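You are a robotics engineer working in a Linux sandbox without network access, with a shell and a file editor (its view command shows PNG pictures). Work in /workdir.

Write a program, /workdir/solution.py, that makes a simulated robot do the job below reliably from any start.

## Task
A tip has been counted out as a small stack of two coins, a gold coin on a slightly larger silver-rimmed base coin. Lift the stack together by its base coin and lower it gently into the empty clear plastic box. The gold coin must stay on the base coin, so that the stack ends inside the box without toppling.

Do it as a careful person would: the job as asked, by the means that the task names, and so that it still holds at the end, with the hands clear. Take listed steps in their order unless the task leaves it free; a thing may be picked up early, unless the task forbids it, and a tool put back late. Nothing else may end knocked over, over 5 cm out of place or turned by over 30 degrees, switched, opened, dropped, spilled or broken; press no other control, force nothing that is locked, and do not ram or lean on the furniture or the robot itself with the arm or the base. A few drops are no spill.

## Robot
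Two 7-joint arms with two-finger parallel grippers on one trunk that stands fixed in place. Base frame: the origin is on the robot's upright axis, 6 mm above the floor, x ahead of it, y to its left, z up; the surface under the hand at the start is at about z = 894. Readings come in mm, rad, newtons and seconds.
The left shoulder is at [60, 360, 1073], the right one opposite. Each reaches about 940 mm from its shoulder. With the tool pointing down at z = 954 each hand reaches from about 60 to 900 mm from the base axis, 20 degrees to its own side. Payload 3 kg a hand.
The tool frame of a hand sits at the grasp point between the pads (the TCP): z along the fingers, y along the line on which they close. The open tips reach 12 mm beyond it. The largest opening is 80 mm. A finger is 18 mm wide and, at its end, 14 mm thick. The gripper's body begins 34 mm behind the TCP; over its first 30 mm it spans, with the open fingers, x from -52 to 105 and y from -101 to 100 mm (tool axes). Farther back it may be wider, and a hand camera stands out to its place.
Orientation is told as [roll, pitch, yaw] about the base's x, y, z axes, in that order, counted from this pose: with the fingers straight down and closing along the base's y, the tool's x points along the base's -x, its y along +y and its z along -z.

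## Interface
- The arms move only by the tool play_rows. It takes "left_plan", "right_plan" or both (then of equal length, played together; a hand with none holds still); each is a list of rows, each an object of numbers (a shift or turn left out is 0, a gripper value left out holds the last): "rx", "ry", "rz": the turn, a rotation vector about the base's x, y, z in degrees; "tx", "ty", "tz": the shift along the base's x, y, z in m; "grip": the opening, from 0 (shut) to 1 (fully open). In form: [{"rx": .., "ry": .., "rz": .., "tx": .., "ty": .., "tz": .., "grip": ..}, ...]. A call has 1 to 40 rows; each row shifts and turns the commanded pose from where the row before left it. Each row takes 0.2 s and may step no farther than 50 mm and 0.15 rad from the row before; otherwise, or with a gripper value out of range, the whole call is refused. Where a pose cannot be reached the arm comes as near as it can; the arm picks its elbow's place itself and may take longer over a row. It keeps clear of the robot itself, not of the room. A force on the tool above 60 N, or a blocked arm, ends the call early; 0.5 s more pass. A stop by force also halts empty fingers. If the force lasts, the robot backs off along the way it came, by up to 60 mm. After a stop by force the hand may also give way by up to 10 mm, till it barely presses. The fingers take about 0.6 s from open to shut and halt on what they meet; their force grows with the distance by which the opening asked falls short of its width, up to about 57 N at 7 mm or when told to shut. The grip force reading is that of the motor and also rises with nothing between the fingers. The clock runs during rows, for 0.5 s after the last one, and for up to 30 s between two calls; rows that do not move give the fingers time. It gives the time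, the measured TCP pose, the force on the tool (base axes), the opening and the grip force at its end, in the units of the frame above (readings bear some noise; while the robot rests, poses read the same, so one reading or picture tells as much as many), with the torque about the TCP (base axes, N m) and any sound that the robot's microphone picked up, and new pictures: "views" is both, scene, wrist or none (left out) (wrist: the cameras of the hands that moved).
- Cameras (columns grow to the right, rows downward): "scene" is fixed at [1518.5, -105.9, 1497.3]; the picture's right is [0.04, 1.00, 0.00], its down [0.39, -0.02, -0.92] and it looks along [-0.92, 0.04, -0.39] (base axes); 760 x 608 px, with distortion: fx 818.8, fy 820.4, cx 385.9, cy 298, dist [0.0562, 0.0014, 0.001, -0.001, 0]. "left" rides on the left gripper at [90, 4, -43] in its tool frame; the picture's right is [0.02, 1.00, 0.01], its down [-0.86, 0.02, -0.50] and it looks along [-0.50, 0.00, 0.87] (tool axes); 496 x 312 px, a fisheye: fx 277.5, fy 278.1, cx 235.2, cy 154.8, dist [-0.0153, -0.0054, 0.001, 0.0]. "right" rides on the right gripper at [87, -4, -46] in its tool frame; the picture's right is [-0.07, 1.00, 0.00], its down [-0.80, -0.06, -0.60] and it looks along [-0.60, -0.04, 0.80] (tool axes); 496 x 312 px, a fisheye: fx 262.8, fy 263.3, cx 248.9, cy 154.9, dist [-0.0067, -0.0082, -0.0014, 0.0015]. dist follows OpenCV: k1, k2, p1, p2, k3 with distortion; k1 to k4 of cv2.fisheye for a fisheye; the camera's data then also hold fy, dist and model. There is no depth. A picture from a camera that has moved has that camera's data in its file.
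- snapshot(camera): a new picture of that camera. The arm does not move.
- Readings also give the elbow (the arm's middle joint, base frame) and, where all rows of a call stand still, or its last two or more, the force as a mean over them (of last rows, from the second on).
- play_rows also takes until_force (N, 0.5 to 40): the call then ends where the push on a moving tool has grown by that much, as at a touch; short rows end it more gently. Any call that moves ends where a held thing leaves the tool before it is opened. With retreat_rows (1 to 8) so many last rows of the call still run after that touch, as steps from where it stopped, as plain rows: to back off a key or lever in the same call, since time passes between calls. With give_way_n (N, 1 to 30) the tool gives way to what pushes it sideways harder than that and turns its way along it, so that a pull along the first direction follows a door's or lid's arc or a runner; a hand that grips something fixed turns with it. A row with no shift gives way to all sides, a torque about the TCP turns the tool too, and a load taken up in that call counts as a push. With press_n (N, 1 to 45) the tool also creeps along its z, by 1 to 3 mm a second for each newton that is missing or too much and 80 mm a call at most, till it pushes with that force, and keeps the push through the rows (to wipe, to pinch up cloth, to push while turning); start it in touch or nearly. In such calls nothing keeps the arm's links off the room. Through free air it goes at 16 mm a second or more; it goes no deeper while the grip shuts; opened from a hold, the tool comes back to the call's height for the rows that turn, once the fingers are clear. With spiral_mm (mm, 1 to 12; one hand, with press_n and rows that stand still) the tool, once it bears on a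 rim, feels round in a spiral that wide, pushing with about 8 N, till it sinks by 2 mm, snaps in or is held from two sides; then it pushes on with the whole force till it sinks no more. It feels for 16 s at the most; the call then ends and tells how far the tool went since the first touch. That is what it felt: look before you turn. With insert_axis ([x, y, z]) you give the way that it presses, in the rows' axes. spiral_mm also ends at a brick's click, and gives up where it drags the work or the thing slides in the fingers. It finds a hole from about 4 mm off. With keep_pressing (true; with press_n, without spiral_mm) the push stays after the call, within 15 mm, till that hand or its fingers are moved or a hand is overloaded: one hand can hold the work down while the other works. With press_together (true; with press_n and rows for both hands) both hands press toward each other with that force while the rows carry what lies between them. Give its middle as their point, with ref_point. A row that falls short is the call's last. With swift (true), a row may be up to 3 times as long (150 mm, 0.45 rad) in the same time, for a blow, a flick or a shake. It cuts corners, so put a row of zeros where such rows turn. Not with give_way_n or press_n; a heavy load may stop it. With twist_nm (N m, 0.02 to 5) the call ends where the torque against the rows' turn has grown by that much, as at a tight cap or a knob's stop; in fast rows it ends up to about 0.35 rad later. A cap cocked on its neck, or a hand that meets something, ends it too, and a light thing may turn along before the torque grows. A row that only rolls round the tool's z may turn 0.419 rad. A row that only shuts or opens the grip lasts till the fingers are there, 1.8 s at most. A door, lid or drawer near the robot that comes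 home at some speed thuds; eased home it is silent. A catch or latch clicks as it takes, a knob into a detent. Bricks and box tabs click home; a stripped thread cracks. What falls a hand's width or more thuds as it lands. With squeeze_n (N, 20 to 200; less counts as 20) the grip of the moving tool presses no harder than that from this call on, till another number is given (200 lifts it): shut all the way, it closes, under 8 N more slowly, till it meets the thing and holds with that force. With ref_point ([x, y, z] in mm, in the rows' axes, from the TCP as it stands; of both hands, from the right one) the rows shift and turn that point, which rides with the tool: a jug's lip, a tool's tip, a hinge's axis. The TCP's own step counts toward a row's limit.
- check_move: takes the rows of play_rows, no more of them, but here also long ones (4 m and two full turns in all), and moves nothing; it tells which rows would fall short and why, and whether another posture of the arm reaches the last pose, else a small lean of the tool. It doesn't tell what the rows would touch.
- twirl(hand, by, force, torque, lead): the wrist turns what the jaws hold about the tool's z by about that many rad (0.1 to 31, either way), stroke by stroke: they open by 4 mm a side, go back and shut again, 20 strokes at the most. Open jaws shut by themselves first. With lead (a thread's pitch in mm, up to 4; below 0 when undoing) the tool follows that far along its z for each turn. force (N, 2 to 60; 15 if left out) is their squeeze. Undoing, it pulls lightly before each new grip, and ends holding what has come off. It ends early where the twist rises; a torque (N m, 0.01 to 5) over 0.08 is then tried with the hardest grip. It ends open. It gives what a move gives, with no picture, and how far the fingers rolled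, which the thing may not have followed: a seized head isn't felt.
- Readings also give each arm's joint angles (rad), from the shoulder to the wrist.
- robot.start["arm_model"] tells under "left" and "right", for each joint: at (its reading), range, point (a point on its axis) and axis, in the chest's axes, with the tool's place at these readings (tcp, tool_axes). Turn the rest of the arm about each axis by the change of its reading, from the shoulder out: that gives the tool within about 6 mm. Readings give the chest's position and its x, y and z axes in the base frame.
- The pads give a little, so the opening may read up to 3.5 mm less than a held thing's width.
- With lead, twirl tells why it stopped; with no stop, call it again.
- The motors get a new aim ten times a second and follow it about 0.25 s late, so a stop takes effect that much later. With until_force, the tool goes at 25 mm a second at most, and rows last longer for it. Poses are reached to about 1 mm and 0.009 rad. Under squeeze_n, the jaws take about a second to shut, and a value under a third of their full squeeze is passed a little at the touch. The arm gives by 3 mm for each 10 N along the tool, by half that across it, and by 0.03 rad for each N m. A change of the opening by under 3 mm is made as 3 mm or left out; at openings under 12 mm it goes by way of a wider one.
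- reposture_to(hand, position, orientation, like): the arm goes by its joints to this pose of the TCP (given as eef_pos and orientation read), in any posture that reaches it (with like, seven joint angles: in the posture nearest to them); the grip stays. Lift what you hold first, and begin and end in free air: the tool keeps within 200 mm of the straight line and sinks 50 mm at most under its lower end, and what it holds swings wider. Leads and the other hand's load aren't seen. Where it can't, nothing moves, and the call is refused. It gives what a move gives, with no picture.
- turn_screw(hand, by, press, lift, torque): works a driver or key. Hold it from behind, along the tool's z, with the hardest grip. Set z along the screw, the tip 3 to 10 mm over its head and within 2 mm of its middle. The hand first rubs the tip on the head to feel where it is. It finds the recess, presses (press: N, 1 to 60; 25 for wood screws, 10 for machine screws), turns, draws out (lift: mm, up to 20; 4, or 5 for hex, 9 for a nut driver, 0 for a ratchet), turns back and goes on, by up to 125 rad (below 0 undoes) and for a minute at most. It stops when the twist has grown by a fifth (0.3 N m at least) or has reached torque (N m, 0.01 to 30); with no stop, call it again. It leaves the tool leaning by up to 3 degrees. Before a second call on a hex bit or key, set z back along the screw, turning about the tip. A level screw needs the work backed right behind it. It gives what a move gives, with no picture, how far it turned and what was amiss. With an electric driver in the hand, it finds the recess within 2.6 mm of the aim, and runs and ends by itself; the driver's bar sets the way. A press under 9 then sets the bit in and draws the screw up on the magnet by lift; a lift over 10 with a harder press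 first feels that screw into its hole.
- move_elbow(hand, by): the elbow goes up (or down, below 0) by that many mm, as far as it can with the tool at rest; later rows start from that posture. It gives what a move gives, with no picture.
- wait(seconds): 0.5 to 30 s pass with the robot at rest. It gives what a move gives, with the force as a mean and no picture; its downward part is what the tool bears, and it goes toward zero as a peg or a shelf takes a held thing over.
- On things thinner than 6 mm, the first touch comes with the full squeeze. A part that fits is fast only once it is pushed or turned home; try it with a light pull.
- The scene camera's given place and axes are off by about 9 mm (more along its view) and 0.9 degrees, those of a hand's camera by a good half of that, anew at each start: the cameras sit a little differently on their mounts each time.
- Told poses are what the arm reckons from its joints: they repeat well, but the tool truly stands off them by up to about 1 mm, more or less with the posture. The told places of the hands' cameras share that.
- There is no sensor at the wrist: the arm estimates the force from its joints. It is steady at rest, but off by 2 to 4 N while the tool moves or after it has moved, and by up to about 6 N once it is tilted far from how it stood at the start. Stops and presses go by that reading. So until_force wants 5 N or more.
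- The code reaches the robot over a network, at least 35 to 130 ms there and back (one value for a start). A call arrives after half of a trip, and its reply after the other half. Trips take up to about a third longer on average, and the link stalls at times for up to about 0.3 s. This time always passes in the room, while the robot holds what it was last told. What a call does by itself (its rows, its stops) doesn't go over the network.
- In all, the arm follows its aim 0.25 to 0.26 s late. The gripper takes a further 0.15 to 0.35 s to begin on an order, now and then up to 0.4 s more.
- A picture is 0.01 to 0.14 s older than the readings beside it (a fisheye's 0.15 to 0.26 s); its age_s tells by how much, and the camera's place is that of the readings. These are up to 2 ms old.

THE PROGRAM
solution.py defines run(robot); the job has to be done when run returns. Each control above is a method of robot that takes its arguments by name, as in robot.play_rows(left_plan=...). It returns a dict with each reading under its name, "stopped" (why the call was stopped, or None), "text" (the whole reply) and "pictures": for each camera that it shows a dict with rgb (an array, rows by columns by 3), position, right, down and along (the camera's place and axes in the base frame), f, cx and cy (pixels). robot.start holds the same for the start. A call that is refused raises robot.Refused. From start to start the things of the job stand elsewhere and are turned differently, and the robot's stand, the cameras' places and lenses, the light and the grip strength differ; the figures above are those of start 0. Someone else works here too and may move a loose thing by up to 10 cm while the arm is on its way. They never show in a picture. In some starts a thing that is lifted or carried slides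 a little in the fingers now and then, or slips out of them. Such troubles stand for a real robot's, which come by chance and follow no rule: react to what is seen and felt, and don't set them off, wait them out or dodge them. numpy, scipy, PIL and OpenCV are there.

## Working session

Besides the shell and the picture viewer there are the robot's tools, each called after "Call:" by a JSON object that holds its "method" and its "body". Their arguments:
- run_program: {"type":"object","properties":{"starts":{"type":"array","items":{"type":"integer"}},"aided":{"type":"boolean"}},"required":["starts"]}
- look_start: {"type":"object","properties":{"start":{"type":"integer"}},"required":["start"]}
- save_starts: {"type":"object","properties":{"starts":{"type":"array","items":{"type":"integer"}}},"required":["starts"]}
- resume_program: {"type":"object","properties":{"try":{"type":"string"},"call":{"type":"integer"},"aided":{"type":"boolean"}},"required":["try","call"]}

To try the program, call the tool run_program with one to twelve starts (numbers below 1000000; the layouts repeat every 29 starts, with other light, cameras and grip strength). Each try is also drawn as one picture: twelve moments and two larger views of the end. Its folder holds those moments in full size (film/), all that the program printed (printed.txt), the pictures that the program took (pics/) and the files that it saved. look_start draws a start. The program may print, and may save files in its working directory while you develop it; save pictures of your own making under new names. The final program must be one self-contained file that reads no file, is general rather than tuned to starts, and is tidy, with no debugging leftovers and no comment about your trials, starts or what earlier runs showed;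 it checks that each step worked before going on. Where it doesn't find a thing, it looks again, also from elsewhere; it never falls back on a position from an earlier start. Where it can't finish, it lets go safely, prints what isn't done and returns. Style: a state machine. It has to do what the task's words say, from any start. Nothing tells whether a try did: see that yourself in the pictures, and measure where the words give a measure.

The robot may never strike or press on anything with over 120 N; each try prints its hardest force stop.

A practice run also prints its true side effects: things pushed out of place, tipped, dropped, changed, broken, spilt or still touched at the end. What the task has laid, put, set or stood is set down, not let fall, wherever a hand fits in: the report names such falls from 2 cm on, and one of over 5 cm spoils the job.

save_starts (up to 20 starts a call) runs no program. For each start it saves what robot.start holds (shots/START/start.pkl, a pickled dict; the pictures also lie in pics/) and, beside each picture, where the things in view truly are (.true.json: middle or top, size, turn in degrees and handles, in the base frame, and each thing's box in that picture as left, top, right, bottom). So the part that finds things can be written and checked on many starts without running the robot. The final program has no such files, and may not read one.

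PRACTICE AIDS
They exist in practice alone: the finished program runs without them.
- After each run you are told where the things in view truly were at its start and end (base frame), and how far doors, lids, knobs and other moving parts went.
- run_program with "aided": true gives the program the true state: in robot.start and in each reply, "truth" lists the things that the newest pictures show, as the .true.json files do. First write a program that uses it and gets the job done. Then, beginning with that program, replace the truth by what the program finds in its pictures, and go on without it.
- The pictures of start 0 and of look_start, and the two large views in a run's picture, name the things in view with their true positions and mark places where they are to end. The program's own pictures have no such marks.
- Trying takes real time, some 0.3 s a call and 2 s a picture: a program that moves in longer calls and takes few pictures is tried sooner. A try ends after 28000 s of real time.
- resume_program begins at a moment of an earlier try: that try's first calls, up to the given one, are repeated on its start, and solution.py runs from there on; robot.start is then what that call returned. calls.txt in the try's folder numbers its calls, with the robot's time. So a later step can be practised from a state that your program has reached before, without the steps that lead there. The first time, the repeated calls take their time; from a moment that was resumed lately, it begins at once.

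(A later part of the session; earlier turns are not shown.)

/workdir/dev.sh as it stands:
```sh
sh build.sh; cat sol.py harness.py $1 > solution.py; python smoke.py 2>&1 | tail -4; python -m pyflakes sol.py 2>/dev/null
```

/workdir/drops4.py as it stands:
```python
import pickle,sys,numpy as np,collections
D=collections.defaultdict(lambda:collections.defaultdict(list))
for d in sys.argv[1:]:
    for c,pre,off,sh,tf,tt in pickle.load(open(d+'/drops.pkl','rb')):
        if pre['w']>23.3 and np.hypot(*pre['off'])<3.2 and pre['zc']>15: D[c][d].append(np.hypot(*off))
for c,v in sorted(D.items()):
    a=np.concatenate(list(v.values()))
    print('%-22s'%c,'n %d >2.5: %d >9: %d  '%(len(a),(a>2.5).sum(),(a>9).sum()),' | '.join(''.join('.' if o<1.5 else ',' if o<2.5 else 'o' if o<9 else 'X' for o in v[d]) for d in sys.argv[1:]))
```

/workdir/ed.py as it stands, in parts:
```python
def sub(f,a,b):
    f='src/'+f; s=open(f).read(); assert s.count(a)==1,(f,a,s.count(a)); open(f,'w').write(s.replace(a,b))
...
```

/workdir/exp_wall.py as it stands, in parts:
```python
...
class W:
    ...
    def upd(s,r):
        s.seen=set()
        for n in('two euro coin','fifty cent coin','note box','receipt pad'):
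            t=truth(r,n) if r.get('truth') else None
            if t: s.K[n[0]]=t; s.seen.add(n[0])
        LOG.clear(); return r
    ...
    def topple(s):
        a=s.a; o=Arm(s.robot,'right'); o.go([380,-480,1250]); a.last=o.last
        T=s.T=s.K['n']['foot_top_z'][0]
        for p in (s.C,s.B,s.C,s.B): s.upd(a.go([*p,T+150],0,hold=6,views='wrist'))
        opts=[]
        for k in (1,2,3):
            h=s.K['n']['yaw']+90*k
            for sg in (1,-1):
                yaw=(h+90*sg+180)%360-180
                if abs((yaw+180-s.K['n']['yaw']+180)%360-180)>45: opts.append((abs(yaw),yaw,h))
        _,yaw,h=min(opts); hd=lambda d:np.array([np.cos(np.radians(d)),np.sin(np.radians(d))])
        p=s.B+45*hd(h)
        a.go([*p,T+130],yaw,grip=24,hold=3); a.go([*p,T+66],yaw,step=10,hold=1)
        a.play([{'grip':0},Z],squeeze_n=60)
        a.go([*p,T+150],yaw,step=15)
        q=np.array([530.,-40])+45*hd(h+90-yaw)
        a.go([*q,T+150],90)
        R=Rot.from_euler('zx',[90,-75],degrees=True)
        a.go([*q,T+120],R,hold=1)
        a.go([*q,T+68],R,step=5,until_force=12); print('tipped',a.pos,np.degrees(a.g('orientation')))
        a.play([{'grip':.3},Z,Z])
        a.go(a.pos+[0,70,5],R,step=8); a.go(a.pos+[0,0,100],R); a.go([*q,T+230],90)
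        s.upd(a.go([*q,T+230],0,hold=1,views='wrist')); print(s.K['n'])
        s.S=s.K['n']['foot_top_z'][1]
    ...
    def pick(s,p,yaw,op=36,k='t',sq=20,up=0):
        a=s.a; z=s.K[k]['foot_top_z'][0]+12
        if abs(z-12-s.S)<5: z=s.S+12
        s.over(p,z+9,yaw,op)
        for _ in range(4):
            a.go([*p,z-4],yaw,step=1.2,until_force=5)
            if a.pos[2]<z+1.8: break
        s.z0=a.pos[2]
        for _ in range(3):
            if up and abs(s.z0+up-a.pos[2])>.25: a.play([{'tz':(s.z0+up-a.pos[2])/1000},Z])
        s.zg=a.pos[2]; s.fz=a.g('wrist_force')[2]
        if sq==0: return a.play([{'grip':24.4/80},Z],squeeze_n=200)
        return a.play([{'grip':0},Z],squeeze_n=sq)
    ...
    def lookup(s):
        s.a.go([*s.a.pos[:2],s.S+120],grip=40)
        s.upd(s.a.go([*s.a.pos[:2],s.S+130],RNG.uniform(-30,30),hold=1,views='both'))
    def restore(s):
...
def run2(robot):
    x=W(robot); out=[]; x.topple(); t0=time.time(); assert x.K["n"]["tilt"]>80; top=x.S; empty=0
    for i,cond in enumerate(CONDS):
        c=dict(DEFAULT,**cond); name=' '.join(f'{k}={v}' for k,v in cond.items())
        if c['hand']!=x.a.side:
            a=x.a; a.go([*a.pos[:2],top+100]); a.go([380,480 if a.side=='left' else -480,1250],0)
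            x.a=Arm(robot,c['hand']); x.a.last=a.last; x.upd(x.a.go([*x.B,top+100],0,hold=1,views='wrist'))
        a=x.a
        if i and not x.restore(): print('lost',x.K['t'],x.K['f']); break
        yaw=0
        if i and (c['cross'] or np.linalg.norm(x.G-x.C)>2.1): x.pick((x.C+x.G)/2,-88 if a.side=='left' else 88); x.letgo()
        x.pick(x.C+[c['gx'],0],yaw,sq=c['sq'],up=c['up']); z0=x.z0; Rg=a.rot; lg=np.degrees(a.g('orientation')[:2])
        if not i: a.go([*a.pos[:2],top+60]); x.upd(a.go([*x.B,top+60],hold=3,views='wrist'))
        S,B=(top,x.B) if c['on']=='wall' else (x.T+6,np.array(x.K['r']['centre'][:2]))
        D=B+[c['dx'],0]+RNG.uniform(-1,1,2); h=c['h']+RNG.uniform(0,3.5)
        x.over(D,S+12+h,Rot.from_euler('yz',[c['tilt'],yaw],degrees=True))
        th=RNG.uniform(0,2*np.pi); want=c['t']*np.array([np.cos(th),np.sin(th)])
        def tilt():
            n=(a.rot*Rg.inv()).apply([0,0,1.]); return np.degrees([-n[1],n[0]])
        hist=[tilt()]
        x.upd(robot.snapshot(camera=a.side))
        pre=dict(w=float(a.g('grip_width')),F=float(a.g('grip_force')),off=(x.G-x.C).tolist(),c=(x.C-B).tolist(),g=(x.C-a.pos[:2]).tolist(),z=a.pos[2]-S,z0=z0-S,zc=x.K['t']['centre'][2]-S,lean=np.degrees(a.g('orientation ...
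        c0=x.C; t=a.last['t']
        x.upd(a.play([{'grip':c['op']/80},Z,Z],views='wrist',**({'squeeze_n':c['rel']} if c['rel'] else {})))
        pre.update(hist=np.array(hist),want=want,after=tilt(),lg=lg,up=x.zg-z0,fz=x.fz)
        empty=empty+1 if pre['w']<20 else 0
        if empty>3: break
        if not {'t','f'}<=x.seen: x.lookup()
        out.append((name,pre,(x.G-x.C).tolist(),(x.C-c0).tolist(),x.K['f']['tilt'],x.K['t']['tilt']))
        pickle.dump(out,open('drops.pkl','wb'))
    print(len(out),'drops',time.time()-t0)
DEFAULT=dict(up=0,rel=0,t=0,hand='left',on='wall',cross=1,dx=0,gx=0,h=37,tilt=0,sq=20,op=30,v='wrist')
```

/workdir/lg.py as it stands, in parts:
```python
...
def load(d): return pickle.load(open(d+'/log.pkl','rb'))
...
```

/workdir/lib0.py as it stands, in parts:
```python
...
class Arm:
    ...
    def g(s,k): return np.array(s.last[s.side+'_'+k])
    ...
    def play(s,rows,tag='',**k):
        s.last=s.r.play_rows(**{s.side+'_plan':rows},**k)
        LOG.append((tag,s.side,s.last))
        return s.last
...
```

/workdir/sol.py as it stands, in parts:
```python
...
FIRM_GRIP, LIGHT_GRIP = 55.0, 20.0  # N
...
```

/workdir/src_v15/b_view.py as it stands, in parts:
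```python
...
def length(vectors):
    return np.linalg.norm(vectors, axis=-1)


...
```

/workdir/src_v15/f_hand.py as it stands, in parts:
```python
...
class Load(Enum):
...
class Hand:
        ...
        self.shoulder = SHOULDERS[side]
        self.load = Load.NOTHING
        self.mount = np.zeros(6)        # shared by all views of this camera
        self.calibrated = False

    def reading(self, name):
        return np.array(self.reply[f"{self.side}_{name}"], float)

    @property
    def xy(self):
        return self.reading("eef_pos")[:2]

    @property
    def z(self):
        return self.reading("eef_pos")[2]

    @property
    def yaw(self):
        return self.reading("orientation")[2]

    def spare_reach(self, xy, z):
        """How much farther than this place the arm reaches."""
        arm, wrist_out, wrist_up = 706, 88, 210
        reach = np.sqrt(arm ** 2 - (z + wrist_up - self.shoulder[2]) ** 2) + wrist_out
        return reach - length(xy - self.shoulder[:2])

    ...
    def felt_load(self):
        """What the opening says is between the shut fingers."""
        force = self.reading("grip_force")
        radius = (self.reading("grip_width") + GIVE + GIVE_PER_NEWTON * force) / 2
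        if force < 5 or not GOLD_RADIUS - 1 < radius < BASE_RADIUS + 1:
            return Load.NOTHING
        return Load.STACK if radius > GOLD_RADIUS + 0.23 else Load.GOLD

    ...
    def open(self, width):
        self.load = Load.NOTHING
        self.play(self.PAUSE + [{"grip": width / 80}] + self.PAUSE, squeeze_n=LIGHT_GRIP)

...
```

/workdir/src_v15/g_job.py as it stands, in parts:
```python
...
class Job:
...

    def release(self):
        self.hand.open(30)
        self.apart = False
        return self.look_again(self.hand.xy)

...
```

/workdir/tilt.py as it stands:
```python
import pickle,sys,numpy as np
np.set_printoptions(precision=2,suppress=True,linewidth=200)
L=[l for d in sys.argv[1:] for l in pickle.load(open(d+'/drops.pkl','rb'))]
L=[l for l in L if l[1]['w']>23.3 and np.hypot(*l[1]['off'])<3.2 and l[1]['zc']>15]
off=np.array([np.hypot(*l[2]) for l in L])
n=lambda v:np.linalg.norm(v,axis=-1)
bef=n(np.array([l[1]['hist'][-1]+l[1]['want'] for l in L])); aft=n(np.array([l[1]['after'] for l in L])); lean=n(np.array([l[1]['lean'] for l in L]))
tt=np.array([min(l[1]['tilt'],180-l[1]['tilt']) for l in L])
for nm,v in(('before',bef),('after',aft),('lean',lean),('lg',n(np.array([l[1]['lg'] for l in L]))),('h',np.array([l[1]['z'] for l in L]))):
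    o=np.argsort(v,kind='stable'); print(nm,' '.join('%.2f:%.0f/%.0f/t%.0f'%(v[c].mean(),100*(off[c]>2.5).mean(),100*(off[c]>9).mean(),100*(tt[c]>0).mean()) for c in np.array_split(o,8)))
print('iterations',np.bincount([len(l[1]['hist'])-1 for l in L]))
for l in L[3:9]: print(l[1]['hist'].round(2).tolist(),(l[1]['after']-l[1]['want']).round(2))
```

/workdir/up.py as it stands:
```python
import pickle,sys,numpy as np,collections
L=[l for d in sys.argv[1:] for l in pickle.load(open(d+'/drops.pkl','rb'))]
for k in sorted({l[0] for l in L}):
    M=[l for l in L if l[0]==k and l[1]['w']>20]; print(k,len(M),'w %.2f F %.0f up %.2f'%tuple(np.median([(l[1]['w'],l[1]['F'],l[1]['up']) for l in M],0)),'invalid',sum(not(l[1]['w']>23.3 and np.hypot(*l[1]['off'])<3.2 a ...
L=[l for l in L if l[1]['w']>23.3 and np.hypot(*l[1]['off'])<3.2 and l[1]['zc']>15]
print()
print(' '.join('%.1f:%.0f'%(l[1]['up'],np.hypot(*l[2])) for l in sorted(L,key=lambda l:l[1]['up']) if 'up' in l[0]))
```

```bash
cd /workdir && grep -n -A5 "def shut\|def open" src_v13/f_hand.py | cut -c1-130; python - <<'E'
import pickle,numpy as np
for d in ('6474','6503'):
  for c,pre,off,sh,tf,tt in pickle.load(open(f'/workdir/runs/029_start{d}/drops.pkl','rb'))[-5:]: print(c,pre['w'],pre['off'],pre['c'],np.round(pre['g']),'%.1f %.1f'%(pre['z'],pre['z0']),pre['zc'],off,sh,tf,tt)
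E
grep -n "squeeze_n\|\"grip\"" runs/014_start106/solution.py
```

```text
128:    def shut(self, force):
129-        self.play([{"grip": 0.0}] + self.PAUSE, squeeze_n=force)
130-        self.load = self.felt_load()
131-
132:    def open(self, width):
133-        self.load = Load.NOTHING
134-        self.play(self.PAUSE + [{"grip": width / 80}] + self.PAUSE, squeeze_n=LIGHT_GRIP)
135-
136-    def park(self):
137-        place = self.shoulder + (320, self.shoulder[1] / 3, 180)
sq=0 24.2 [0.0, 0.0] [0.0, 0.0] [ 0. -0.] 51.7 12.4 40.0 [-2.0, 0.0] [0.0, 1.0] 0 180
up=-1.5 24.2 [0.0, 0.0] [1.0, -1.0] [1. 0.] 52.4 12.1 41.0 [0.0, 0.0] [0.0, 0.0] 0 180
sq=20 0.0 [0.0, 0.0] [0.0, 4.0] [-1.  4.] 51.1 47.5 41.0 [0.0, 0.0] [0.0, 0.0] 0 180
up=0.5 0.0 [0.0, 0.0] [0.0, 4.0] [1. 4.] 52.0 48.0 41.0 [0.0, 0.0] [0.0, 0.0] 0 180
up=1.0 0.0 [0.0, 0.0] [0.0, 4.0] [1. 4.] 49.3 48.2 41.0 [0.0, 0.0] [0.0, 0.0] 0 180
up=-1.5 24.4 [0.0, 0.0] [1.0, 0.0] [-0. -0.] 50.6 12.4 39.0 [-1.0, 0.0] [0.0, 0.0] 0 180
sq=20 24.2 [0.0, 0.0] [-1.0, 1.0] [-0. -0.] 49.7 12.2 38.0 [0.0, 0.0] [0.0, 0.0] 0 180
up=0.5 0.0 [0.0, 0.0] [-1.0, -5.0] [-2. -5.] 51.1 44.9 38.0 [0.0, 0.0] [0.0, 0.0] 0 180
up=1.0 0.0 [0.0, 0.0] [-1.0, -5.0] [-1. -5.] 51.7 45.4 38.0 [0.0, 0.0] [0.0, 0.0] 0 180
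sq=200 op=60 0.0 [0.0, 0.0] [-1.0, -5.0] [ 0. -5.] 52.0 45.6 38.0 [0.0, 0.0] [0.0, 0.0] 0 180
629:        self.play([{"grip": 0.0}] + self.PAUSE, squeeze_n=force)
634:        self.play(self.PAUSE + [{"grip": width / 80}] + self.PAUSE, squeeze_n=LIGHT_GRIP)
```

```bash
cd /workdir && python - <<'E'
s=open('exp_wall.py').read()
s=s.replace("if sq==0: return a.play([{'grip':24.4/80},Z],squeeze_n=200)","if sq<0: return a.play([{'grip':-sq/80},Z],squeeze_n=200)")
s=s.replace("        hist=[tilt()]\n","        hist=[tilt()]\n        if c['ease']: a.play([{'grip':c['ease']/80},Z,Z],squeeze_n=200)\n")
s=s.replace("DEFAULT=dict(","DEFAULT=dict(ease=0,")
s=s.replace("""x=W(robot); out=[]; x.topple(); t0=time.time(); assert x.K["n"]["tilt"]>80; top""","""x=W(robot); out=[]
    for _ in range(3):
        if x.K['n']['tilt']<80: x.topple()
    if x.K['n']['tilt']<80: return
    t0=time.time(); top""")
s=s.replace("hold=1,views='both'))","hold=1,views='wrist'))")
s=s.replace("x.upd(robot.snapshot(camera=a.side))","x.upd(a.play([Z],views='wrist'))")
s=s.replace(" print('tipped',a.pos,np.degrees(a.g('orientation')))","").replace(" print(s.K['n'])","")
open('exp_wall.py','w').write(s)
E
(echo "SEED=5;CONDS=[dict(sq=-24.4),dict(sq=55,ease=24.4),dict(sq=-24.4,op=60),dict(sq=-25.2),dict(sq=-24.4),dict(sq=55,ease=22.0)]*25"; cat lib0.py exp_wall.py) > solution.py; python -m py_compile solution.py
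```

```text
(no output)
```

Call:
{"method": "run_program", "body": {"starts": [123,6474,6503], "aided": true}}

```text
start 123: the program ran to its end; ended at 1927 s after 1020 calls; force stops 0; side effects: tub coin on the floor; tub coin on the floor; note box was pushed out of place; tub coin was pushed out of place; note box was dropped, not set down; picture: runs/030_start123/film.png
truly, at the start (base frame, mm): two euro coin middle [628.0, 135.0, 910.0], turned -87.0 degrees; note box middle [675.0, 9.0, 947.0], turned 101.0 degrees; fifty cent coin middle [628.0, 135.0, 912.0], turned -87.0 degrees; receipt pad middle [628.0, 135.0, 906.0], turned -87.0 degrees; pay out key middle [788.0, 171.0, 936.0], slid to -0.0 (shut 0.0, open 2.0); ok key middle [791.0, 119.0, 936.0], slid to -0.0 (shut 0.0, open 2.0); plus five key middle [826.0, 173.0, 936.0], slid to -0.0 (shut 0.0, open 2.0)
truly, at the end (base frame, mm): note box middle [348.0, -384.0, 47.0], turned -69.0 degrees; receipt pad middle [628.0, 140.0, 906.0], turned -87.0 degrees
truly, parts that move: pay out key slides from 0 (shut) to 2 (open) mm: -0 at the start, -0 to -0 on the way, -0 at the end; ok key slides from 0 (shut) to 2 (open) mm: -0 at the start, -0 to -0 on the way, -0 at the end; plus five key slides from 0 (shut) to 2 (open) mm: -0 at the start, -0 to -0 on the way, -0 at the end; plus ten key slides from 0 (shut) to 2 (open) mm: -0 at the start, -0 to -0 on the way, -0 at the end; zero key slides from 0 (shut) to 2 (open) mm: -0 at the start, -0 to -0 on the way, -0 at the end; one key slides from 0 (shut) to 2 (open) mm: -0 at the start, -0 to -0 on the way, -0 at the end; comma key slides from 0 (shut) to 2 (open) mm: -0 at the start, -0 to -0 on the way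, -0 at the end; four key slides from 0 (shut) to 2 (open) mm: -0 at the start, -0 to -0 on the way, -0 at the end
lost {'name': 'two euro coin', 'centre': [251.0, -62.0, 535.0], 'size': [26.0, 26.0, 2.0], 'yaw': -88.0, 'tilt': 120, 'foot_top_z': [523.0, 547.0]} {'name': 'fifty cent coin', 'centre': [485.0, -48.0, 998.0], 'size': [24.0, 24.0, 2.0], 'yaw': -81.0, 'tilt': 0, 'foot_top_z': [997.0, 999.0]}
77 drops 2052.139266729355

start 6474: the program ran to its end; ended at 3565 s after 1870 calls; force stops 0; side effects: note box tipped; tub coin was pushed out of place; note box was pushed out of place; picture: runs/030_start6474/film.png
truly, at the start (base frame, mm): two euro coin middle [628.0, 135.0, 910.0], turned -87.0 degrees; note box middle [675.0, 9.0, 947.0], turned 101.0 degrees; equals key middle [778.0, -160.0, 922.0], slid to -0.0 (shut 0.0, open 2.0); comma key middle [777.0, -132.0, 922.0], slid to -0.0 (shut 0.0, open 2.0); plus key middle [780.0, -188.0, 922.0], slid to -0.0 (shut 0.0, open 2.0); zero key middle [775.0, -104.0, 922.0], slid to -0.0 (shut 0.0, open 2.0); fifty cent coin middle [628.0, 135.0, 912.0], turned -87.0 degrees; receipt pad middle [628.0, 135.0, 906.0], turned -87.0 degrees; player card middle [781.0, 2.0, 951.0], turned -87.0 degrees; three key middle [804.0, -159.0, 922.0], slid to -0.0 (shut 0.0, open 2.0); two key middle [803.0, -131.0, 922.0], slid to -0.0 (shut 0.0, open 2.0); minus key middle [806.0, -187.0, 922.0], slid to -0.0 (shut 0.0, open 2.0); one key middle [801.0, -103.0, 922.0], slid to -0.0 (shut 0.0, open 2.0); six key middle [830.0, -157.0, 922.0], slid to -0.0 (shut 0.0, open 2.0); five key middle [829.0, -129.0, 922.0], slid to -0.0 (shut 0.0, open 2.0); times key middle [832.0, -185.0,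 922.0], slid to -0.0 (shut 0.0, open 2.0)
truly, at the end (base frame, mm): two euro coin middle [599.0, -57.0, 996.0], turned -79.0 degrees; note box middle [600.0, -59.0, 949.0], turned -179.0 degrees; fifty cent coin middle [583.0, -57.0, 998.0], turned -120.0 degrees; player card middle [781.0, 2.0, 951.0], turned -87.0 degrees; zero key middle [775.0, -104.0, 922.0], slid to -0.0 (shut 0.0, open 2.0); comma key middle [777.0, -132.0, 922.0], slid to -0.0 (shut 0.0, open 2.0); equals key middle [778.0, -160.0, 922.0], slid to -0.0 (shut 0.0, open 2.0); receipt pad middle [628.0, 137.0, 906.0], turned -87.0 degrees; one key middle [801.0, -103.0, 922.0], slid to -0.0 (shut 0.0, open 2.0); player card middle [817.0, 4.0, 951.0], turned -87.0 degrees; plus key middle [780.0, -188.0, 922.0], slid to -0.0 (shut 0.0, open 2.0); three key middle [804.0, -159.0, 922.0], slid to -0.0 (shut 0.0, open 2.0); four key middle [827.0, -101.0, 922.0], slid to -0.0 (shut 0.0, open 2.0); minus key middle [806.0, -187.0, 922.0], slid to -0.0 (shut 0.0, open 2.0); player card middle [853.0, 6.0, 951.0], turned -87.0 degrees; ok key middle [791.0, 119.0, 936.0], slid to -0.0 (shut 0.0, open 2.0)
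truly, parts that move: equals key slides from 0 (shut) to 2 (open) mm: -0 at the start, -0 to -0 on the way, -0 at the end; comma key slides from 0 (shut) to 2 (open) mm: -0 at the start, -0 to -0 on the way, -0 at the end; plus key slides from 0 (shut) to 2 (open) mm: -0 at the start, -0 to -0 on the way, -0 at the end; zero key slides from 0 (shut) to 2 (open) mm: -0 at the start, -0 to -0 on the way, -0 at the end; three key slides from 0 (shut) to 2 (open) mm: -0 at the start, -0 to -0 on the way, -0 at the end; two key slides from 0 (shut) to 2 (open) mm: -0 at the start, -0 to -0 on the way, -0 at the end; minus key slides from 0 (shut) to 2 (open) mm: -0 at the start, -0 to -0 on the way, -0 at the end; one key slides from 0 (shut) to 2 (open) mm: -0 at the start, -0 to -0 on the way, -0 at the end
150 drops 3626.5039327144623

start 6503: the program ran to its end; ended at 3576 s after 1913 calls; force stops 0; side effects: note box tipped; note box was pushed out of place; tub coin was pushed out of place; picture: runs/030_start6503/film.png
truly, at the start (base frame, mm): two euro coin middle [628.0, 135.0, 910.0], turned -87.0 degrees; note box middle [675.0, 9.0, 947.0], turned 101.0 degrees; plus key middle [780.0, -188.0, 922.0], slid to -0.0 (shut 0.0, open 2.0); fifty cent coin middle [628.0, 135.0, 912.0], turned -87.0 degrees; equals key middle [778.0, -160.0, 922.0], slid to -0.0 (shut 0.0, open 2.0); comma key middle [777.0, -132.0, 922.0], slid to -0.0 (shut 0.0, open 2.0); receipt pad middle [628.0, 135.0, 906.0], turned -87.0 degrees; zero key middle [775.0, -104.0, 922.0], slid to -0.0 (shut 0.0, open 2.0); minus key middle [806.0, -187.0, 922.0], slid to -0.0 (shut 0.0, open 2.0); three key middle [804.0, -159.0, 922.0], slid to -0.0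 (shut 0.0, open 2.0); two key middle [803.0, -131.0, 922.0], slid to -0.0 (shut 0.0, open 2.0); one key middle [801.0, -103.0, 922.0], slid to -0.0 (shut 0.0, open 2.0); times key middle [832.0, -185.0, 922.0], slid to -0.0 (shut 0.0, open 2.0); six key middle [830.0, -157.0, 922.0], slid to -0.0 (shut 0.0, open 2.0); ten euro banknote middle [816.0, -253.0, 907.0], its own corners [[756.0, -292.0, 907.0], [882.0, -281.0, 907.0], [876.0, -215.0, 907.0], [750.0, -225.0, 907.0]], 100% lying open; five key middle [829.0, -129.0, 922.0], slid to -0.0 (shut 0.0, open 2.0)
truly, at the end (base frame, mm): two euro coin middle [577.0, -22.0, 996.0], turned -78.0 degrees; note box middle [577.0, -18.0, 949.0], turned -178.0 degrees; fifty cent coin middle [581.0, -34.0, 998.0], turned -30.0 degrees; receipt pad middle [628.0, 138.0, 906.0], turned -87.0 degrees; player card middle [781.0, 2.0, 951.0], turned -87.0 degrees; zero key middle [775.0, -104.0, 922.0], slid to -0.0 (shut 0.0, open 2.0); player card middle [817.0, 4.0, 951.0], turned -87.0 degrees; comma key middle [777.0, -132.0, 922.0], slid to -0.0 (shut 0.0, open 2.0); one key middle [801.0, -103.0, 922.0], slid to -0.0 (shut 0.0, open 2.0); equals key middle [778.0, -160.0, 922.0], slid to -0.0 (shut 0.0, open 2.0); ok key middle [791.0, 119.0, 936.0], slid to -0.0 (shut 0.0, open 2.0); two key middle [803.0, -131.0, 922.0], slid to -0.0 (shut 0.0, open 2.0); plus key middle [780.0, -188.0, 922.0], slid to -0.0 (shut 0.0, open 2.0); three key middle [804.0, -159.0, 922.0], slid to -0.0 (shut 0.0, open 2.0); player card middle [853.0, 6.0, 951.0], turned -87.0 degrees; card rack middle [851.0, 6.0, 916.0], turned -87.0 degrees
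truly, parts that move: plus key slides from 0 (shut) to 2 (open) mm: -0 at the start, -0 to -0 on the way, -0 at the end; equals key slides from 0 (shut) to 2 (open) mm: -0 at the start, -0 to -0 on the way, -0 at the end; comma key slides from 0 (shut) to 2 (open) mm: -0 at the start, -0 to -0 on the way, -0 at the end; zero key slides from 0 (shut) to 2 (open) mm: -0 at the start, -0 to -0 on the way, -0 at the end; minus key slides from 0 (shut) to 2 (open) mm: -0 at the start, -0 to -0 on the way, -0 at the end; three key slides from 0 (shut) to 2 (open) mm: -0 at the start, -0 to -0 on the way, -0 at the end; two key slides from 0 (shut) to 2 (open) mm: -0 at the start, -0 to -0 on the way, -0 at the end; one key slides from 0 (shut) to 2 (open) mm: -0 at the start, -0 to -0 on the way, -0 at the end
150 drops 3765.083195209503
```

```bash
cd /workdir; python drops4.py runs/030_*; python up.py runs/030_*; python tilt.py runs/029_start6474 runs/029_start6503 runs/030_* | head -5; cp sol.py solution.py
```

```text
sq=-24.4               n 125 >2.5: 27 >9: 7   .Xo...,....oo..o...o.,..X | o,.......o...o.,,.........X.....X..,..o..X..oo.... | .o..,,..o.X..o..o....o...oX.......,o.....,...o..o.
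sq=-24.4 op=60         n 63 >2.5: 16 >9: 6   oo..o....o.oo | ,.........,...,......X.,o | X.o..X.X.,.....oX..,o...X
sq=-25.2               n 19 >2.5: 10 >9: 5   .XoX. | ...o.o | o,.oX.XX
sq=55 ease=22.0        n 61 >2.5: 22 >9: 8   .o,...Xoo,o | o.....Xo.....o......,...X | X.Xo....X....Xoo...o.oooX
sq=-24.4 126 w 24.00 F 44 up 0.00 invalid 1; sq=-24.4 op=60 63 w 24.00 F 45 up 0.00 invalid 0; sq=-25.2 63 w 25.30 F 0 up 0.00 invalid 44; sq=55 ease=22.0 62 w 24.20 F 21 up 0.00 invalid 1; sq=55 ease=24.4 63 w 24.00 F 0 up 0.00 invalid 63; 

before 0.00:20/2/t2 0.00:32/7/t2 0.00:11/5/t2 0.00:23/9/t0 0.05:27/5/t2 0.17:25/4/t0 0.42:44/24/t20 0.58:58/29/t55
after 0.00:23/5/t2 0.00:18/0/t0 0.00:21/7/t0 0.03:25/7/t0 0.15:22/5/t0 0.35:36/16/t5 0.48:44/20/t29 0.60:51/24/t45
lean 0.01:25/2/t0 0.11:23/2/t2 0.12:18/5/t0 0.16:20/5/t0 0.18:33/9/t9 0.23:31/13/t5 0.27:31/18/t18 0.37:60/31/t47
lg 0.01:30/5/t2 0.11:27/7/t4 0.11:20/9/t2 0.16:25/7/t4 0.18:22/9/t11 0.23:38/15/t11 0.28:38/16/t22 0.37:40/16/t27
h 49.16:29/12/t29 49.88:36/12/t5 50.41:29/7/t11 50.85:32/18/t5 51.25:22/11/t7 51.60:31/13/t9 52.01:35/7/t5 52.59:27/4/t9
```

```bash
cd /workdir && cat > logit.py <<'E'
import pickle,glob,numpy as np
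np.set_printoptions(precision=2,suppress=True,linewidth=200)
R=[]
for d in sorted(glob.glob('runs/02[79]_*')+glob.glob('runs/03*_*')):
    try: L=pickle.load(open(d+'/drops.pkl','rb'))
    except Exception: continue
    for c,p,off,sh,tf,tt in L:
        if p['w']>23.3 and np.hypot(*p['off'])<3.2 and p['zc']>15 and c!='t=2' and '25.2' not in c and p.get('up',0)<.5 and p['F']>5:
            R.append((np.hypot(*off),np.hypot(*p['after']),np.hypot(*p['lean']),np.hypot(*p['lg']),('sq=0' in c and 't=' not in c) or 'sq=-' in c,'6503' in d,'op=60' in c,abs(p['after'][0]),abs(p['after'][1]),abs(p['lean'][0]),abs(p['lean'][1]),p['F']))
R=np.array(R,float); names='off tilt lean lg pos s6503 op60 troll tpitch lroll lpitch F'.split()
def fit(cols,thr):
    X=np.c_[np.ones(len(R)),R[:,[names.index(c) for c in cols]]]; y=R[:,0]>thr; b=np.zeros(X.shape[1])
    for _ in range(30):
        p=1/(1+np.exp(-X@b)); H=X.T@(X*(p*(1-p))[:,None]); b+=np.linalg.solve(H,X.T@(y-p))
    se=np.sqrt(np.diag(np.linalg.inv(H))); print(thr,len(R),' '.join('%s %.2f(%.1f)'%(n,v,v/s) for n,v,s in zip(['c']+cols,b,se)))
for thr in(2.5,6,9):
    fit(['tilt','lean','lg','pos','s6503','op60'],thr)
fit(['troll','tpitch','lroll','lpitch','pos','s6503'],2.5);fit(['troll','tpitch','lroll','lpitch','pos','s6503'],9)
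for pos in(0,1):
  for nm,m in(('level',(R[:,1]<.2)&(R[:,2]<.17)),('tilt0,lean',(R[:,1]<.2)&(R[:,2]>=.17)),('tilt',R[:,1]>=.2)):
    m=m&(R[:,4]==pos); print(pos,nm,m.sum(),[(R[m,0]>t).sum().item() for t in(2.5,6,9,12)])
E
python logit.py; python - <<'E'
import pickle,numpy as np
np.set_printoptions(precision=3,suppress=True,linewidth=200)
L=pickle.load(open('/workdir/runs/024_start129/log.pkl','rb'))
n=0
for k,a,r in L:
    if k=='call':
        n+=1
        if 13<n<25: print(n,r['left_eef_pos'],r['left_orientation'],r['left_joint angles'])
E
```

```text
2.5 602 c -1.22(-5.3) tilt 2.14(4.0) lean -0.40(-0.6) lg -1.27(-1.3) pos -0.41(-1.8) s6503 0.64(3.4) op60 0.23(0.8)
6 602 c -2.28(-7.5) tilt 1.52(2.3) lean 0.57(0.7) lg -0.89(-0.7) pos -0.58(-1.9) s6503 0.70(3.0) op60 0.31(0.9)
9 602 c -3.44(-8.4) tilt 1.78(2.2) lean 1.19(1.3) lg -0.32(-0.2) pos -0.47(-1.2) s6503 1.02(3.5) op60 0.65(1.6)
2.5 602 c -1.27(-6.4) troll 2.47(3.7) tpitch 0.70(1.2) lroll -1.46(-1.7) lpitch 0.31(0.4) pos -0.43(-2.0) s6503 0.59(3.2)
9 602 c -3.31(-9.6) troll 1.82(1.9) tpitch 0.83(0.9) lroll 1.08(0.9) lpitch 0.52(0.5) pos -0.34(-1.0) s6503 0.97(3.3)
0 level 125 [31, 15, 5, 3]
0 tilt0,lean 57 [10, 6, 4, 3]
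0 tilt 204 [91, 50, 35, 27]
1 level 106 [21, 7, 3, 0]
1 tilt0,lean 55 [13, 7, 5, 3]
1 tilt 55 [13, 6, 5, 3]
14 [696.7, 160.9, 940.6] [-0.002, 0.0, -0.246] [0.162, 0.499, 0.161, 1.719, -0.094, 0.93, 0.115]
15 [696.8, 160.8, 940.9] [-0.002, 0.0, -0.246] [0.162, 0.499, 0.161, 1.719, -0.094, 0.93, 0.115]
16 [697.1, 160.1, 923.3] [0.0, 0.0, -0.246] [0.166, 0.525, 0.157, 1.726, -0.099, 0.897, 0.119]
17 [697.2, 160.1, 923.3] [0.0, 0.0, -0.246] [0.166, 0.525, 0.157, 1.726, -0.099, 0.897, 0.119]
18 [697.1, 160.1, 923.3] [0.0, 0.0, -0.246] [0.166, 0.525, 0.157, 1.726, -0.099, 0.897, 0.119]
19 [695.8, 160.8, 1019.2] [0.0, -0.004, -0.246] [0.159, 0.407, 0.169, 1.653, -0.075, 1.086, 0.103]
20 [709.5, 68.6, 1018.9] [0.004, 0.002, -0.068] [0.298, 0.567, 0.162, 1.401, -0.098, 1.185, 0.405]
21 [720.7, -22.9, 1019.0] [-0.005, -0.002, -0.07] [0.426, 0.794, 0.171, 1.021, -0.122, 1.33, 0.504]
22 [722.1, -23.2, 967.4] [0.004, 0.002, -0.07] [0.426, 0.833, 0.162, 1.087, -0.129, 1.234, 0.511]
23 [721.4, -23.6, 958.9] [0.0, -0.007, -0.068] [0.426, 0.827, 0.161, 1.119, -0.131, 1.199, 0.515]
24 [720.9, -23.6, 959.3] [-0.002, 0.002, -0.075] [0.424, 0.831, 0.164, 1.112, -0.127, 1.21, 0.504]
```

```bash
cd /workdir && python - <<'E'
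s=open('exp_wall.py').read()
s=s.replace("        hist=[tilt()]\n        if c['ease']: a.play([{'grip':c['ease']/80},Z,Z],squeeze_n=200)\n","""        if c['ease']: a.play([Z,Z],squeeze_n=20)
        hist=[tilt()]
        for _ in range(8):
            if np.linalg.norm(hist[-1])<0.15: break
            a.play([{'rx':-float(hist[-1][0]),'ry':-float(hist[-1][1])},Z,Z]); hist.append(tilt())
""")
s=s.replace("        if empty>3: break","        if empty>3 or not 495<x.B[0]<640: break")
s=s.replace("x.pick((x.C+x.G)/2,-88 if a.side=='left' else 88)","x.pick((x.C+x.G)/2+[np.clip((550-x.B[0])/20,-1.5,1.5),0],-88)")
open('exp_wall.py','w').write(s)
E
(echo "SEED=6;CONDS=[dict(sq=55),dict(sq=-24.4),dict(sq=55,ease=1),dict(sq=-22.5)]*48"; cat lib0.py exp_wall.py) > solution.py; python -m py_compile solution.py
```

```text
(no output)
```

Call:
{"method": "run_program", "body": {"starts": [6445,6474,6503], "aided": true}}

```text
start 6445: the program ran to its end; ended at 3372 s after 1827 calls; force stops 0; side effects: note box tipped; tub coin was pushed out of place; note box was pushed out of place; picture: runs/031_start6445/film.png
truly, at the start (base frame, mm): two euro coin middle [628.0, 135.0, 910.0], turned -87.0 degrees; note box middle [675.0, 9.0, 947.0], turned 101.0 degrees; fifty cent coin middle [628.0, 135.0, 912.0], turned -87.0 degrees; receipt pad middle [628.0, 135.0, 906.0], turned -87.0 degrees; equals key middle [778.0, -160.0, 922.0], slid to -0.0 (shut 0.0, open 2.0); comma key middle [777.0, -132.0, 922.0], slid to -0.0 (shut 0.0, open 2.0); plus key middle [780.0, -188.0, 922.0], slid to -0.0 (shut 0.0, open 2.0); zero key middle [775.0, -104.0, 922.0], slid to -0.0 (shut 0.0, open 2.0); player card middle [781.0, 2.0, 951.0], turned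 -87.0 degrees; three key middle [804.0, -159.0, 922.0], slid to -0.0 (shut 0.0, open 2.0); two key middle [803.0, -131.0, 922.0], slid to -0.0 (shut 0.0, open 2.0); pay out key middle [788.0, 171.0, 936.0], slid to -0.0 (shut 0.0, open 2.0); minus key middle [806.0, -187.0, 922.0], slid to -0.0 (shut 0.0, open 2.0); one key middle [801.0, -103.0, 922.0], slid to -0.0 (shut 0.0, open 2.0); six key middle [830.0, -157.0, 922.0], slid to -0.0 (shut 0.0, open 2.0); five key middle [829.0, -129.0, 922.0], slid to -0.0 (shut 0.0, open 2.0)
truly, at the end (base frame, mm): two euro coin middle [644.0, -164.0, 996.0], turned -76.0 degrees; note box middle [644.0, -166.0, 949.0], turned 165.0 degrees; fifty cent coin middle [644.0, -164.0, 998.0], turned 103.0 degrees; equals key middle [778.0, -160.0, 922.0], slid to -0.0 (shut 0.0, open 2.0); comma key middle [777.0, -132.0, 922.0], slid to -0.0 (shut 0.0, open 2.0); plus key middle [780.0, -188.0, 922.0], slid to -0.0 (shut 0.0, open 2.0); zero key middle [775.0, -104.0, 922.0], slid to -0.0 (shut 0.0, open 2.0); three key middle [804.0, -159.0, 922.0], slid to -0.0 (shut 0.0, open 2.0); two key middle [803.0, -131.0, 922.0], slid to -0.0 (shut 0.0, open 2.0); minus key middle [806.0, -187.0, 922.0], slid to -0.0 (shut 0.0, open 2.0); one key middle [801.0, -103.0, 922.0], slid to -0.0 (shut 0.0, open 2.0); six key middle [830.0, -157.0, 922.0], slid to -0.0 (shut 0.0, open 2.0); five key middle [829.0, -129.0, 922.0], slid to -0.0 (shut 0.0, open 2.0); times key middle [832.0, -185.0, 922.0], slid to -0.0 (shut 0.0, open 2.0); four key middle [827.0, -101.0, 922.0], slid to -0.0 (shut 0.0, open 2.0); player card middle [781.0, 2.0, 951.0], turned -87.0 degrees
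truly, parts that move: equals key slides from 0 (shut) to 2 (open) mm: -0 at the start, -0 to -0 on the way, -0 at the end; comma key slides from 0 (shut) to 2 (open) mm: -0 at the start, -0 to -0 on the way, -0 at the end; plus key slides from 0 (shut) to 2 (open) mm: -0 at the start, -0 to -0 on the way, -0 at the end; zero key slides from 0 (shut) to 2 (open) mm: -0 at the start, -0 to -0 on the way, -0 at the end; three key slides from 0 (shut) to 2 (open) mm: -0 at the start, -0 to -0 on the way, -0 at the end; two key slides from 0 (shut) to 2 (open) mm: -0 at the start, -0 to -0 on the way, -0 at the end; pay out key slides from 0 (shut) to 2 (open) mm: -0 at the start, -0 to -0 on the way, -0 at the end; minus key slides from 0 (shut) to 2 (open) mm: -0 at the start, -0 to -0 on the way, -0 at the end
135 drops 3769.347724199295

start 6474: the program ran to its end; ended at 5080 s after 2883 calls; force stops 0; side effects: note box tipped; note box was pushed out of place; picture: runs/031_start6474/film.png
truly, at the start (base frame, mm): two euro coin middle [628.0, 135.0, 910.0], turned -87.0 degrees; note box middle [675.0, 9.0, 947.0], turned 101.0 degrees; equals key middle [778.0, -160.0, 922.0], slid to -0.0 (shut 0.0, open 2.0); comma key middle [777.0, -132.0, 922.0], slid to -0.0 (shut 0.0, open 2.0); plus key middle [780.0, -188.0, 922.0], slid to -0.0 (shut 0.0, open 2.0); zero key middle [775.0, -104.0, 922.0], slid to -0.0 (shut 0.0, open 2.0); fifty cent coin middle [628.0, 135.0, 912.0], turned -87.0 degrees; receipt pad middle [628.0, 135.0, 906.0], turned -87.0 degrees; player card middle [781.0, 2.0, 951.0], turned -87.0 degrees; three key middle [804.0, -159.0, 922.0], slid to -0.0 (shut 0.0, open 2.0); two key middle [803.0,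 -131.0, 922.0], slid to -0.0 (shut 0.0, open 2.0); minus key middle [806.0, -187.0, 922.0], slid to -0.0 (shut 0.0, open 2.0); one key middle [801.0, -103.0, 922.0], slid to -0.0 (shut 0.0, open 2.0); six key middle [830.0, -157.0, 922.0], slid to -0.0 (shut 0.0, open 2.0); five key middle [829.0, -129.0, 922.0], slid to -0.0 (shut 0.0, open 2.0); times key middle [832.0, -185.0, 922.0], slid to -0.0 (shut 0.0, open 2.0)
truly, at the end (base frame, mm): 
truly, parts that move: equals key slides from 0 (shut) to 2 (open) mm: -0 at the start, -0 to -0 on the way, -0 at the end; comma key slides from 0 (shut) to 2 (open) mm: -0 at the start, -0 to -0 on the way, -0 at the end; plus key slides from 0 (shut) to 2 (open) mm: -0 at the start, -0 to -0 on the way, -0 at the end; zero key slides from 0 (shut) to 2 (open) mm: -0 at the start, -0 to -0 on the way, -0 at the end; three key slides from 0 (shut) to 2 (open) mm: -0 at the start, -0 to -0 on the way, -0 at the end; two key slides from 0 (shut) to 2 (open) mm: -0 at the start, -0 to -0 on the way, -0 at the end; minus key slides from 0 (shut) to 2 (open) mm: -0 at the start, -0 to -0 on the way, -0 at the end; one key slides from 0 (shut) to 2 (open) mm: -0 at the start, -0 to -0 on the way, -0 at the end
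192 drops 5151.960312128067

start 6503: the program ran to its end; ended at 4947 s after 2755 calls; force stops 0; side effects: note box tipped; note box was pushed out of place; picture: runs/031_start6503/film.png
truly, at the start (base frame, mm): two euro coin middle [628.0, 135.0, 910.0], turned -87.0 degrees; note box middle [675.0, 9.0, 947.0], turned 101.0 degrees; plus key middle [780.0, -188.0, 922.0], slid to -0.0 (shut 0.0, open 2.0); fifty cent coin middle [628.0, 135.0, 912.0], turned -87.0 degrees; equals key middle [778.0, -160.0, 922.0], slid to -0.0 (shut 0.0, open 2.0); comma key middle [777.0, -132.0, 922.0], slid to -0.0 (shut 0.0, open 2.0); receipt pad middle [628.0, 135.0, 906.0], turned -87.0 degrees; zero key middle [775.0, -104.0, 922.0], slid to -0.0 (shut 0.0, open 2.0); minus key middle [806.0, -187.0, 922.0], slid to -0.0 (shut 0.0, open 2.0); three key middle [804.0, -159.0, 922.0], slid to -0.0 (shut 0.0, open 2.0); two key middle [803.0, -131.0, 922.0], slid to -0.0 (shut 0.0, open 2.0); one key middle [801.0, -103.0, 922.0], slid to -0.0 (shut 0.0, open 2.0); times key middle [832.0, -185.0, 922.0], slid to -0.0 (shut 0.0, open 2.0); six key middle [830.0, -157.0, 922.0], slid to -0.0 (shut 0.0, open 2.0); ten euro banknote middle [816.0, -253.0, 907.0], its own corners [[756.0, -292.0, 907.0], [882.0, -281.0, 907.0], [876.0, -215.0, 907.0], [750.0, -225.0, 907.0]], 100% lying open; five key middle [829.0, -129.0, 922.0], slid to -0.0 (shut 0.0, open 2.0)
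truly, at the end (base frame, mm): two euro coin middle [596.0, -84.0, 996.0], turned -77.0 degrees; note box middle [597.0, -85.0, 949.0], turned 179.0 degrees; fifty cent coin middle [595.0, -86.0, 998.0], turned -78.0 degrees; zero key middle [775.0, -104.0, 922.0], slid to -0.0 (shut 0.0, open 2.0); comma key middle [777.0, -132.0, 922.0], slid to -0.0 (shut 0.0, open 2.0); player card middle [781.0, 2.0, 951.0], turned -87.0 degrees; equals key middle [778.0, -160.0, 922.0], slid to -0.0 (shut 0.0, open 2.0); one key middle [801.0, -103.0, 922.0], slid to -0.0 (shut 0.0, open 2.0); plus key middle [780.0, -188.0, 922.0], slid to -0.0 (shut 0.0, open 2.0); two key middle [803.0, -131.0, 922.0], slid to -0.0 (shut 0.0, open 2.0); three key middle [804.0, -159.0, 922.0], slid to -0.0 (shut 0.0, open 2.0); player card middle [817.0, 4.0, 951.0], turned -87.0 degrees; receipt pad middle [628.0, 130.0, 906.0], turned -86.0 degrees; four key middle [827.0, -101.0, 922.0], slid to -0.0 (shut 0.0, open 2.0); minus key middle [806.0, -187.0, 922.0], slid to -0.0 (shut 0.0, open 2.0); five key middle [829.0, -129.0, 922.0], slid to -0.0 (shut 0.0, open 2.0)
truly, parts that move: plus key slides from 0 (shut) to 2 (open) mm: -0 at the start, -0 to -0 on the way, -0 at the end; equals key slides from 0 (shut) to 2 (open) mm: -0 at the start, -0 to -0 on the way, -0 at the end; comma key slides from 0 (shut) to 2 (open) mm: -0 at the start, -0 to -0 on the way, -0 at the end; zero key slides from 0 (shut) to 2 (open) mm: -0 at the start, -0 to -0 on the way, -0 at the end; minus key slides from 0 (shut) to 2 (open) mm: -0 at the start, -0 to -0 on the way, -0 at the end; three key slides from 0 (shut) to 2 (open) mm: -0 at the start, -0 to -0 on the way, -0 at the end; two key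 slides from 0 (shut) to 2 (open) mm: -0 at the start, -0 to -0 on the way, -0 at the end; one key slides from 0 (shut) to 2 (open) mm: -0 at the start, -0 to -0 on the way, -0 at the end
192 drops 5593.693323135376
```

```bash
cd /workdir; cp sol.py solution.py; python drops4.py runs/031_*; python up.py runs/031_*; python tilt.py runs/031_* | head -6
```

```text
sq=-22.5               n 112 >2.5: 28 >9: 6   oX...,..o..........X.o.o...,.,... | .....,.,o.o..,oo,..oX....X.oXo.. | .o...,.X..o.o...o......oo,.,..,...,,.,Xo..oo.o,
sq=-24.4               n 130 >2.5: 36 >9: 8   ......o.o...oo,....oo...o,..,..... | ...o..,ooX.o.oooX.,o......,..................... | o.,,o.oooo,o...,...o..,o..X.ooo...XoXX..X...X,..
sq=55                  n 113 >2.5: 28 >9: 8   oo....,..o.X...,o.X............... | ...X....,o...o....o..........o..X, | oo..X...,oXo.o...oX.......o.,.o....X..o.oo.o.
sq=55 ease=1           n 109 >2.5: 31 >9: 7   o.o...,....oo....o,..o.,o......... | .......o...o..o...o.o...oX..o | oX,...o..o,Xo.o.....X.o.,o..oX.,..oX.o....X...
sq=-22.5 129 w 24.40 F 18 up 0.00 invalid 17; sq=-24.4 130 w 24.00 F 44 up 0.00 invalid 0; sq=55 116 w 24.00 F 47 up 0.00 invalid 3; sq=55 ease=1 115 w 24.20 F 21 up 0.00 invalid 6; 

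before 0.00:21/3/t2 0.00:24/3/t0 0.00:24/5/t0 0.00:33/12/t0 0.01:21/5/t3 0.07:17/3/t3 0.13:36/5/t0 0.32:36/12/t10
after 0.00:16/0/t2 0.00:24/0/t0 0.00:26/9/t0 0.00:26/7/t3 0.05:16/3/t2 0.11:38/7/t2 0.24:34/9/t0 0.46:33/16/t10
lean 0.00:21/2/t0 0.11:22/2/t2 0.12:21/7/t0 0.16:22/9/t0 0.21:43/3/t0 0.26:24/9/t2 0.32:31/7/t0 0.48:28/12/t16
lg 0.00:16/2/t0 0.11:31/3/t0 0.11:26/12/t2 0.16:19/2/t2 0.18:31/7/t7 0.23:26/2/t2 0.28:29/10/t2 0.38:34/12/t5
h 49.01:40/7/t3 49.66:31/7/t5 50.14:21/3/t2 50.60:24/5/t0 51.05:21/7/t0 51.45:31/7/t2 51.90:28/9/t2 52.48:17/5/t5
iterations [266 120   6   1   2   3   2   1  63]
```

```bash
cd /workdir && python - <<'E'
from ed import sub
sub('f_hand.py','''        self.load = Load.NOTHING
        self.mount =''','''        self.load = Load.NOTHING
        self.grip_attitude = None       # of the tool, while its load still lay flat
        self.mount =''')
sub('f_hand.py','''    def spare_reach(self, xy, z):''','''    @property
    def attitude(self):
        return Rotation.from_euler("xyz", self.reading("orientation"))

    @property
    def load_lean(self):
        """How far the load's upright leans along x and y."""
        return (self.attitude * self.grip_attitude.inv()).apply([0, 0, 1])[:2]

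    def spare_reach(self, xy, z):''')
sub('f_hand.py','''        self.load = self.felt_load()

    def open(self, width):
        self.load = Load.NOTHING
        self.play(self.PAUSE + [{"grip": width / 80}] + self.PAUSE, squeeze_n=LIGHT_GRIP)
''','''        self.load, self.grip_attitude = self.felt_load(), self.attitude

    def level(self):
        """Hold the load as flat as it lay.

        The arm leaves out very small turns, so each comes with a swing about the upright.
        """
        for swing in (1.5, -1.5) * 3:
            x, y = np.degrees(self.load_lean).tolist()
            self.play([{"rx": y, "ry": -x, "rz": swing}] + self.PAUSE)
            if length(self.load_lean) < 0.002:
                return

    def open(self, width):
        self.load = Load.NOTHING
        self.play(self.PAUSE + [{"grip": width / 80}] + self.PAUSE, squeeze_n=LIGHT_GRIP)
''')
sub('g_job.py','''    def release(self):
        self.hand.open(30)''','''    def release(self):
        """Let go with the coins level, so that they land flat and stay together."""
        self.hand.level()
        self.hand.open(30)''')
E
cat > lev.py <<'E'
import pickle,sys,numpy as np
from scipy.spatial.transform import Rotation as R
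np.set_printoptions(precision=2,suppress=True,linewidth=200)
for d in sys.argv[1:]:
    cur='';out=[];g=None;res=None
    for k,a,r in pickle.load(open(d+'/log.pkl','rb')):
        if k=='state': cur=a
        if k=='call':
            s='left' if 'left_plan' in a else 'right'; A=R.from_euler('xyz',r[s+'_orientation'])
            if cur=='grip': g=A
            if cur=='lower': out=[]
            if cur in('lower','release'): p=np.array(r[s+'_eef_pos']); out.append('%s z%.1f f%.0f'%(np.degrees((A*g.inv()).apply([0,0,1])[:2]),p[2],r[s+'_wrist_force'][2]))
        if k=='after' and a=='find_gold' and out: res=r['gold'] is not None and (r['gold']-p)[:2]
    print(d[5:],' '.join(out),res)
E
sh dev.sh 2>&1 | tail -3
```

```text
SgbAGU[after_block]b[after_block]b[after_block]b[after_slip]ge[after_block]g[after_block]g
ran out of replies
```

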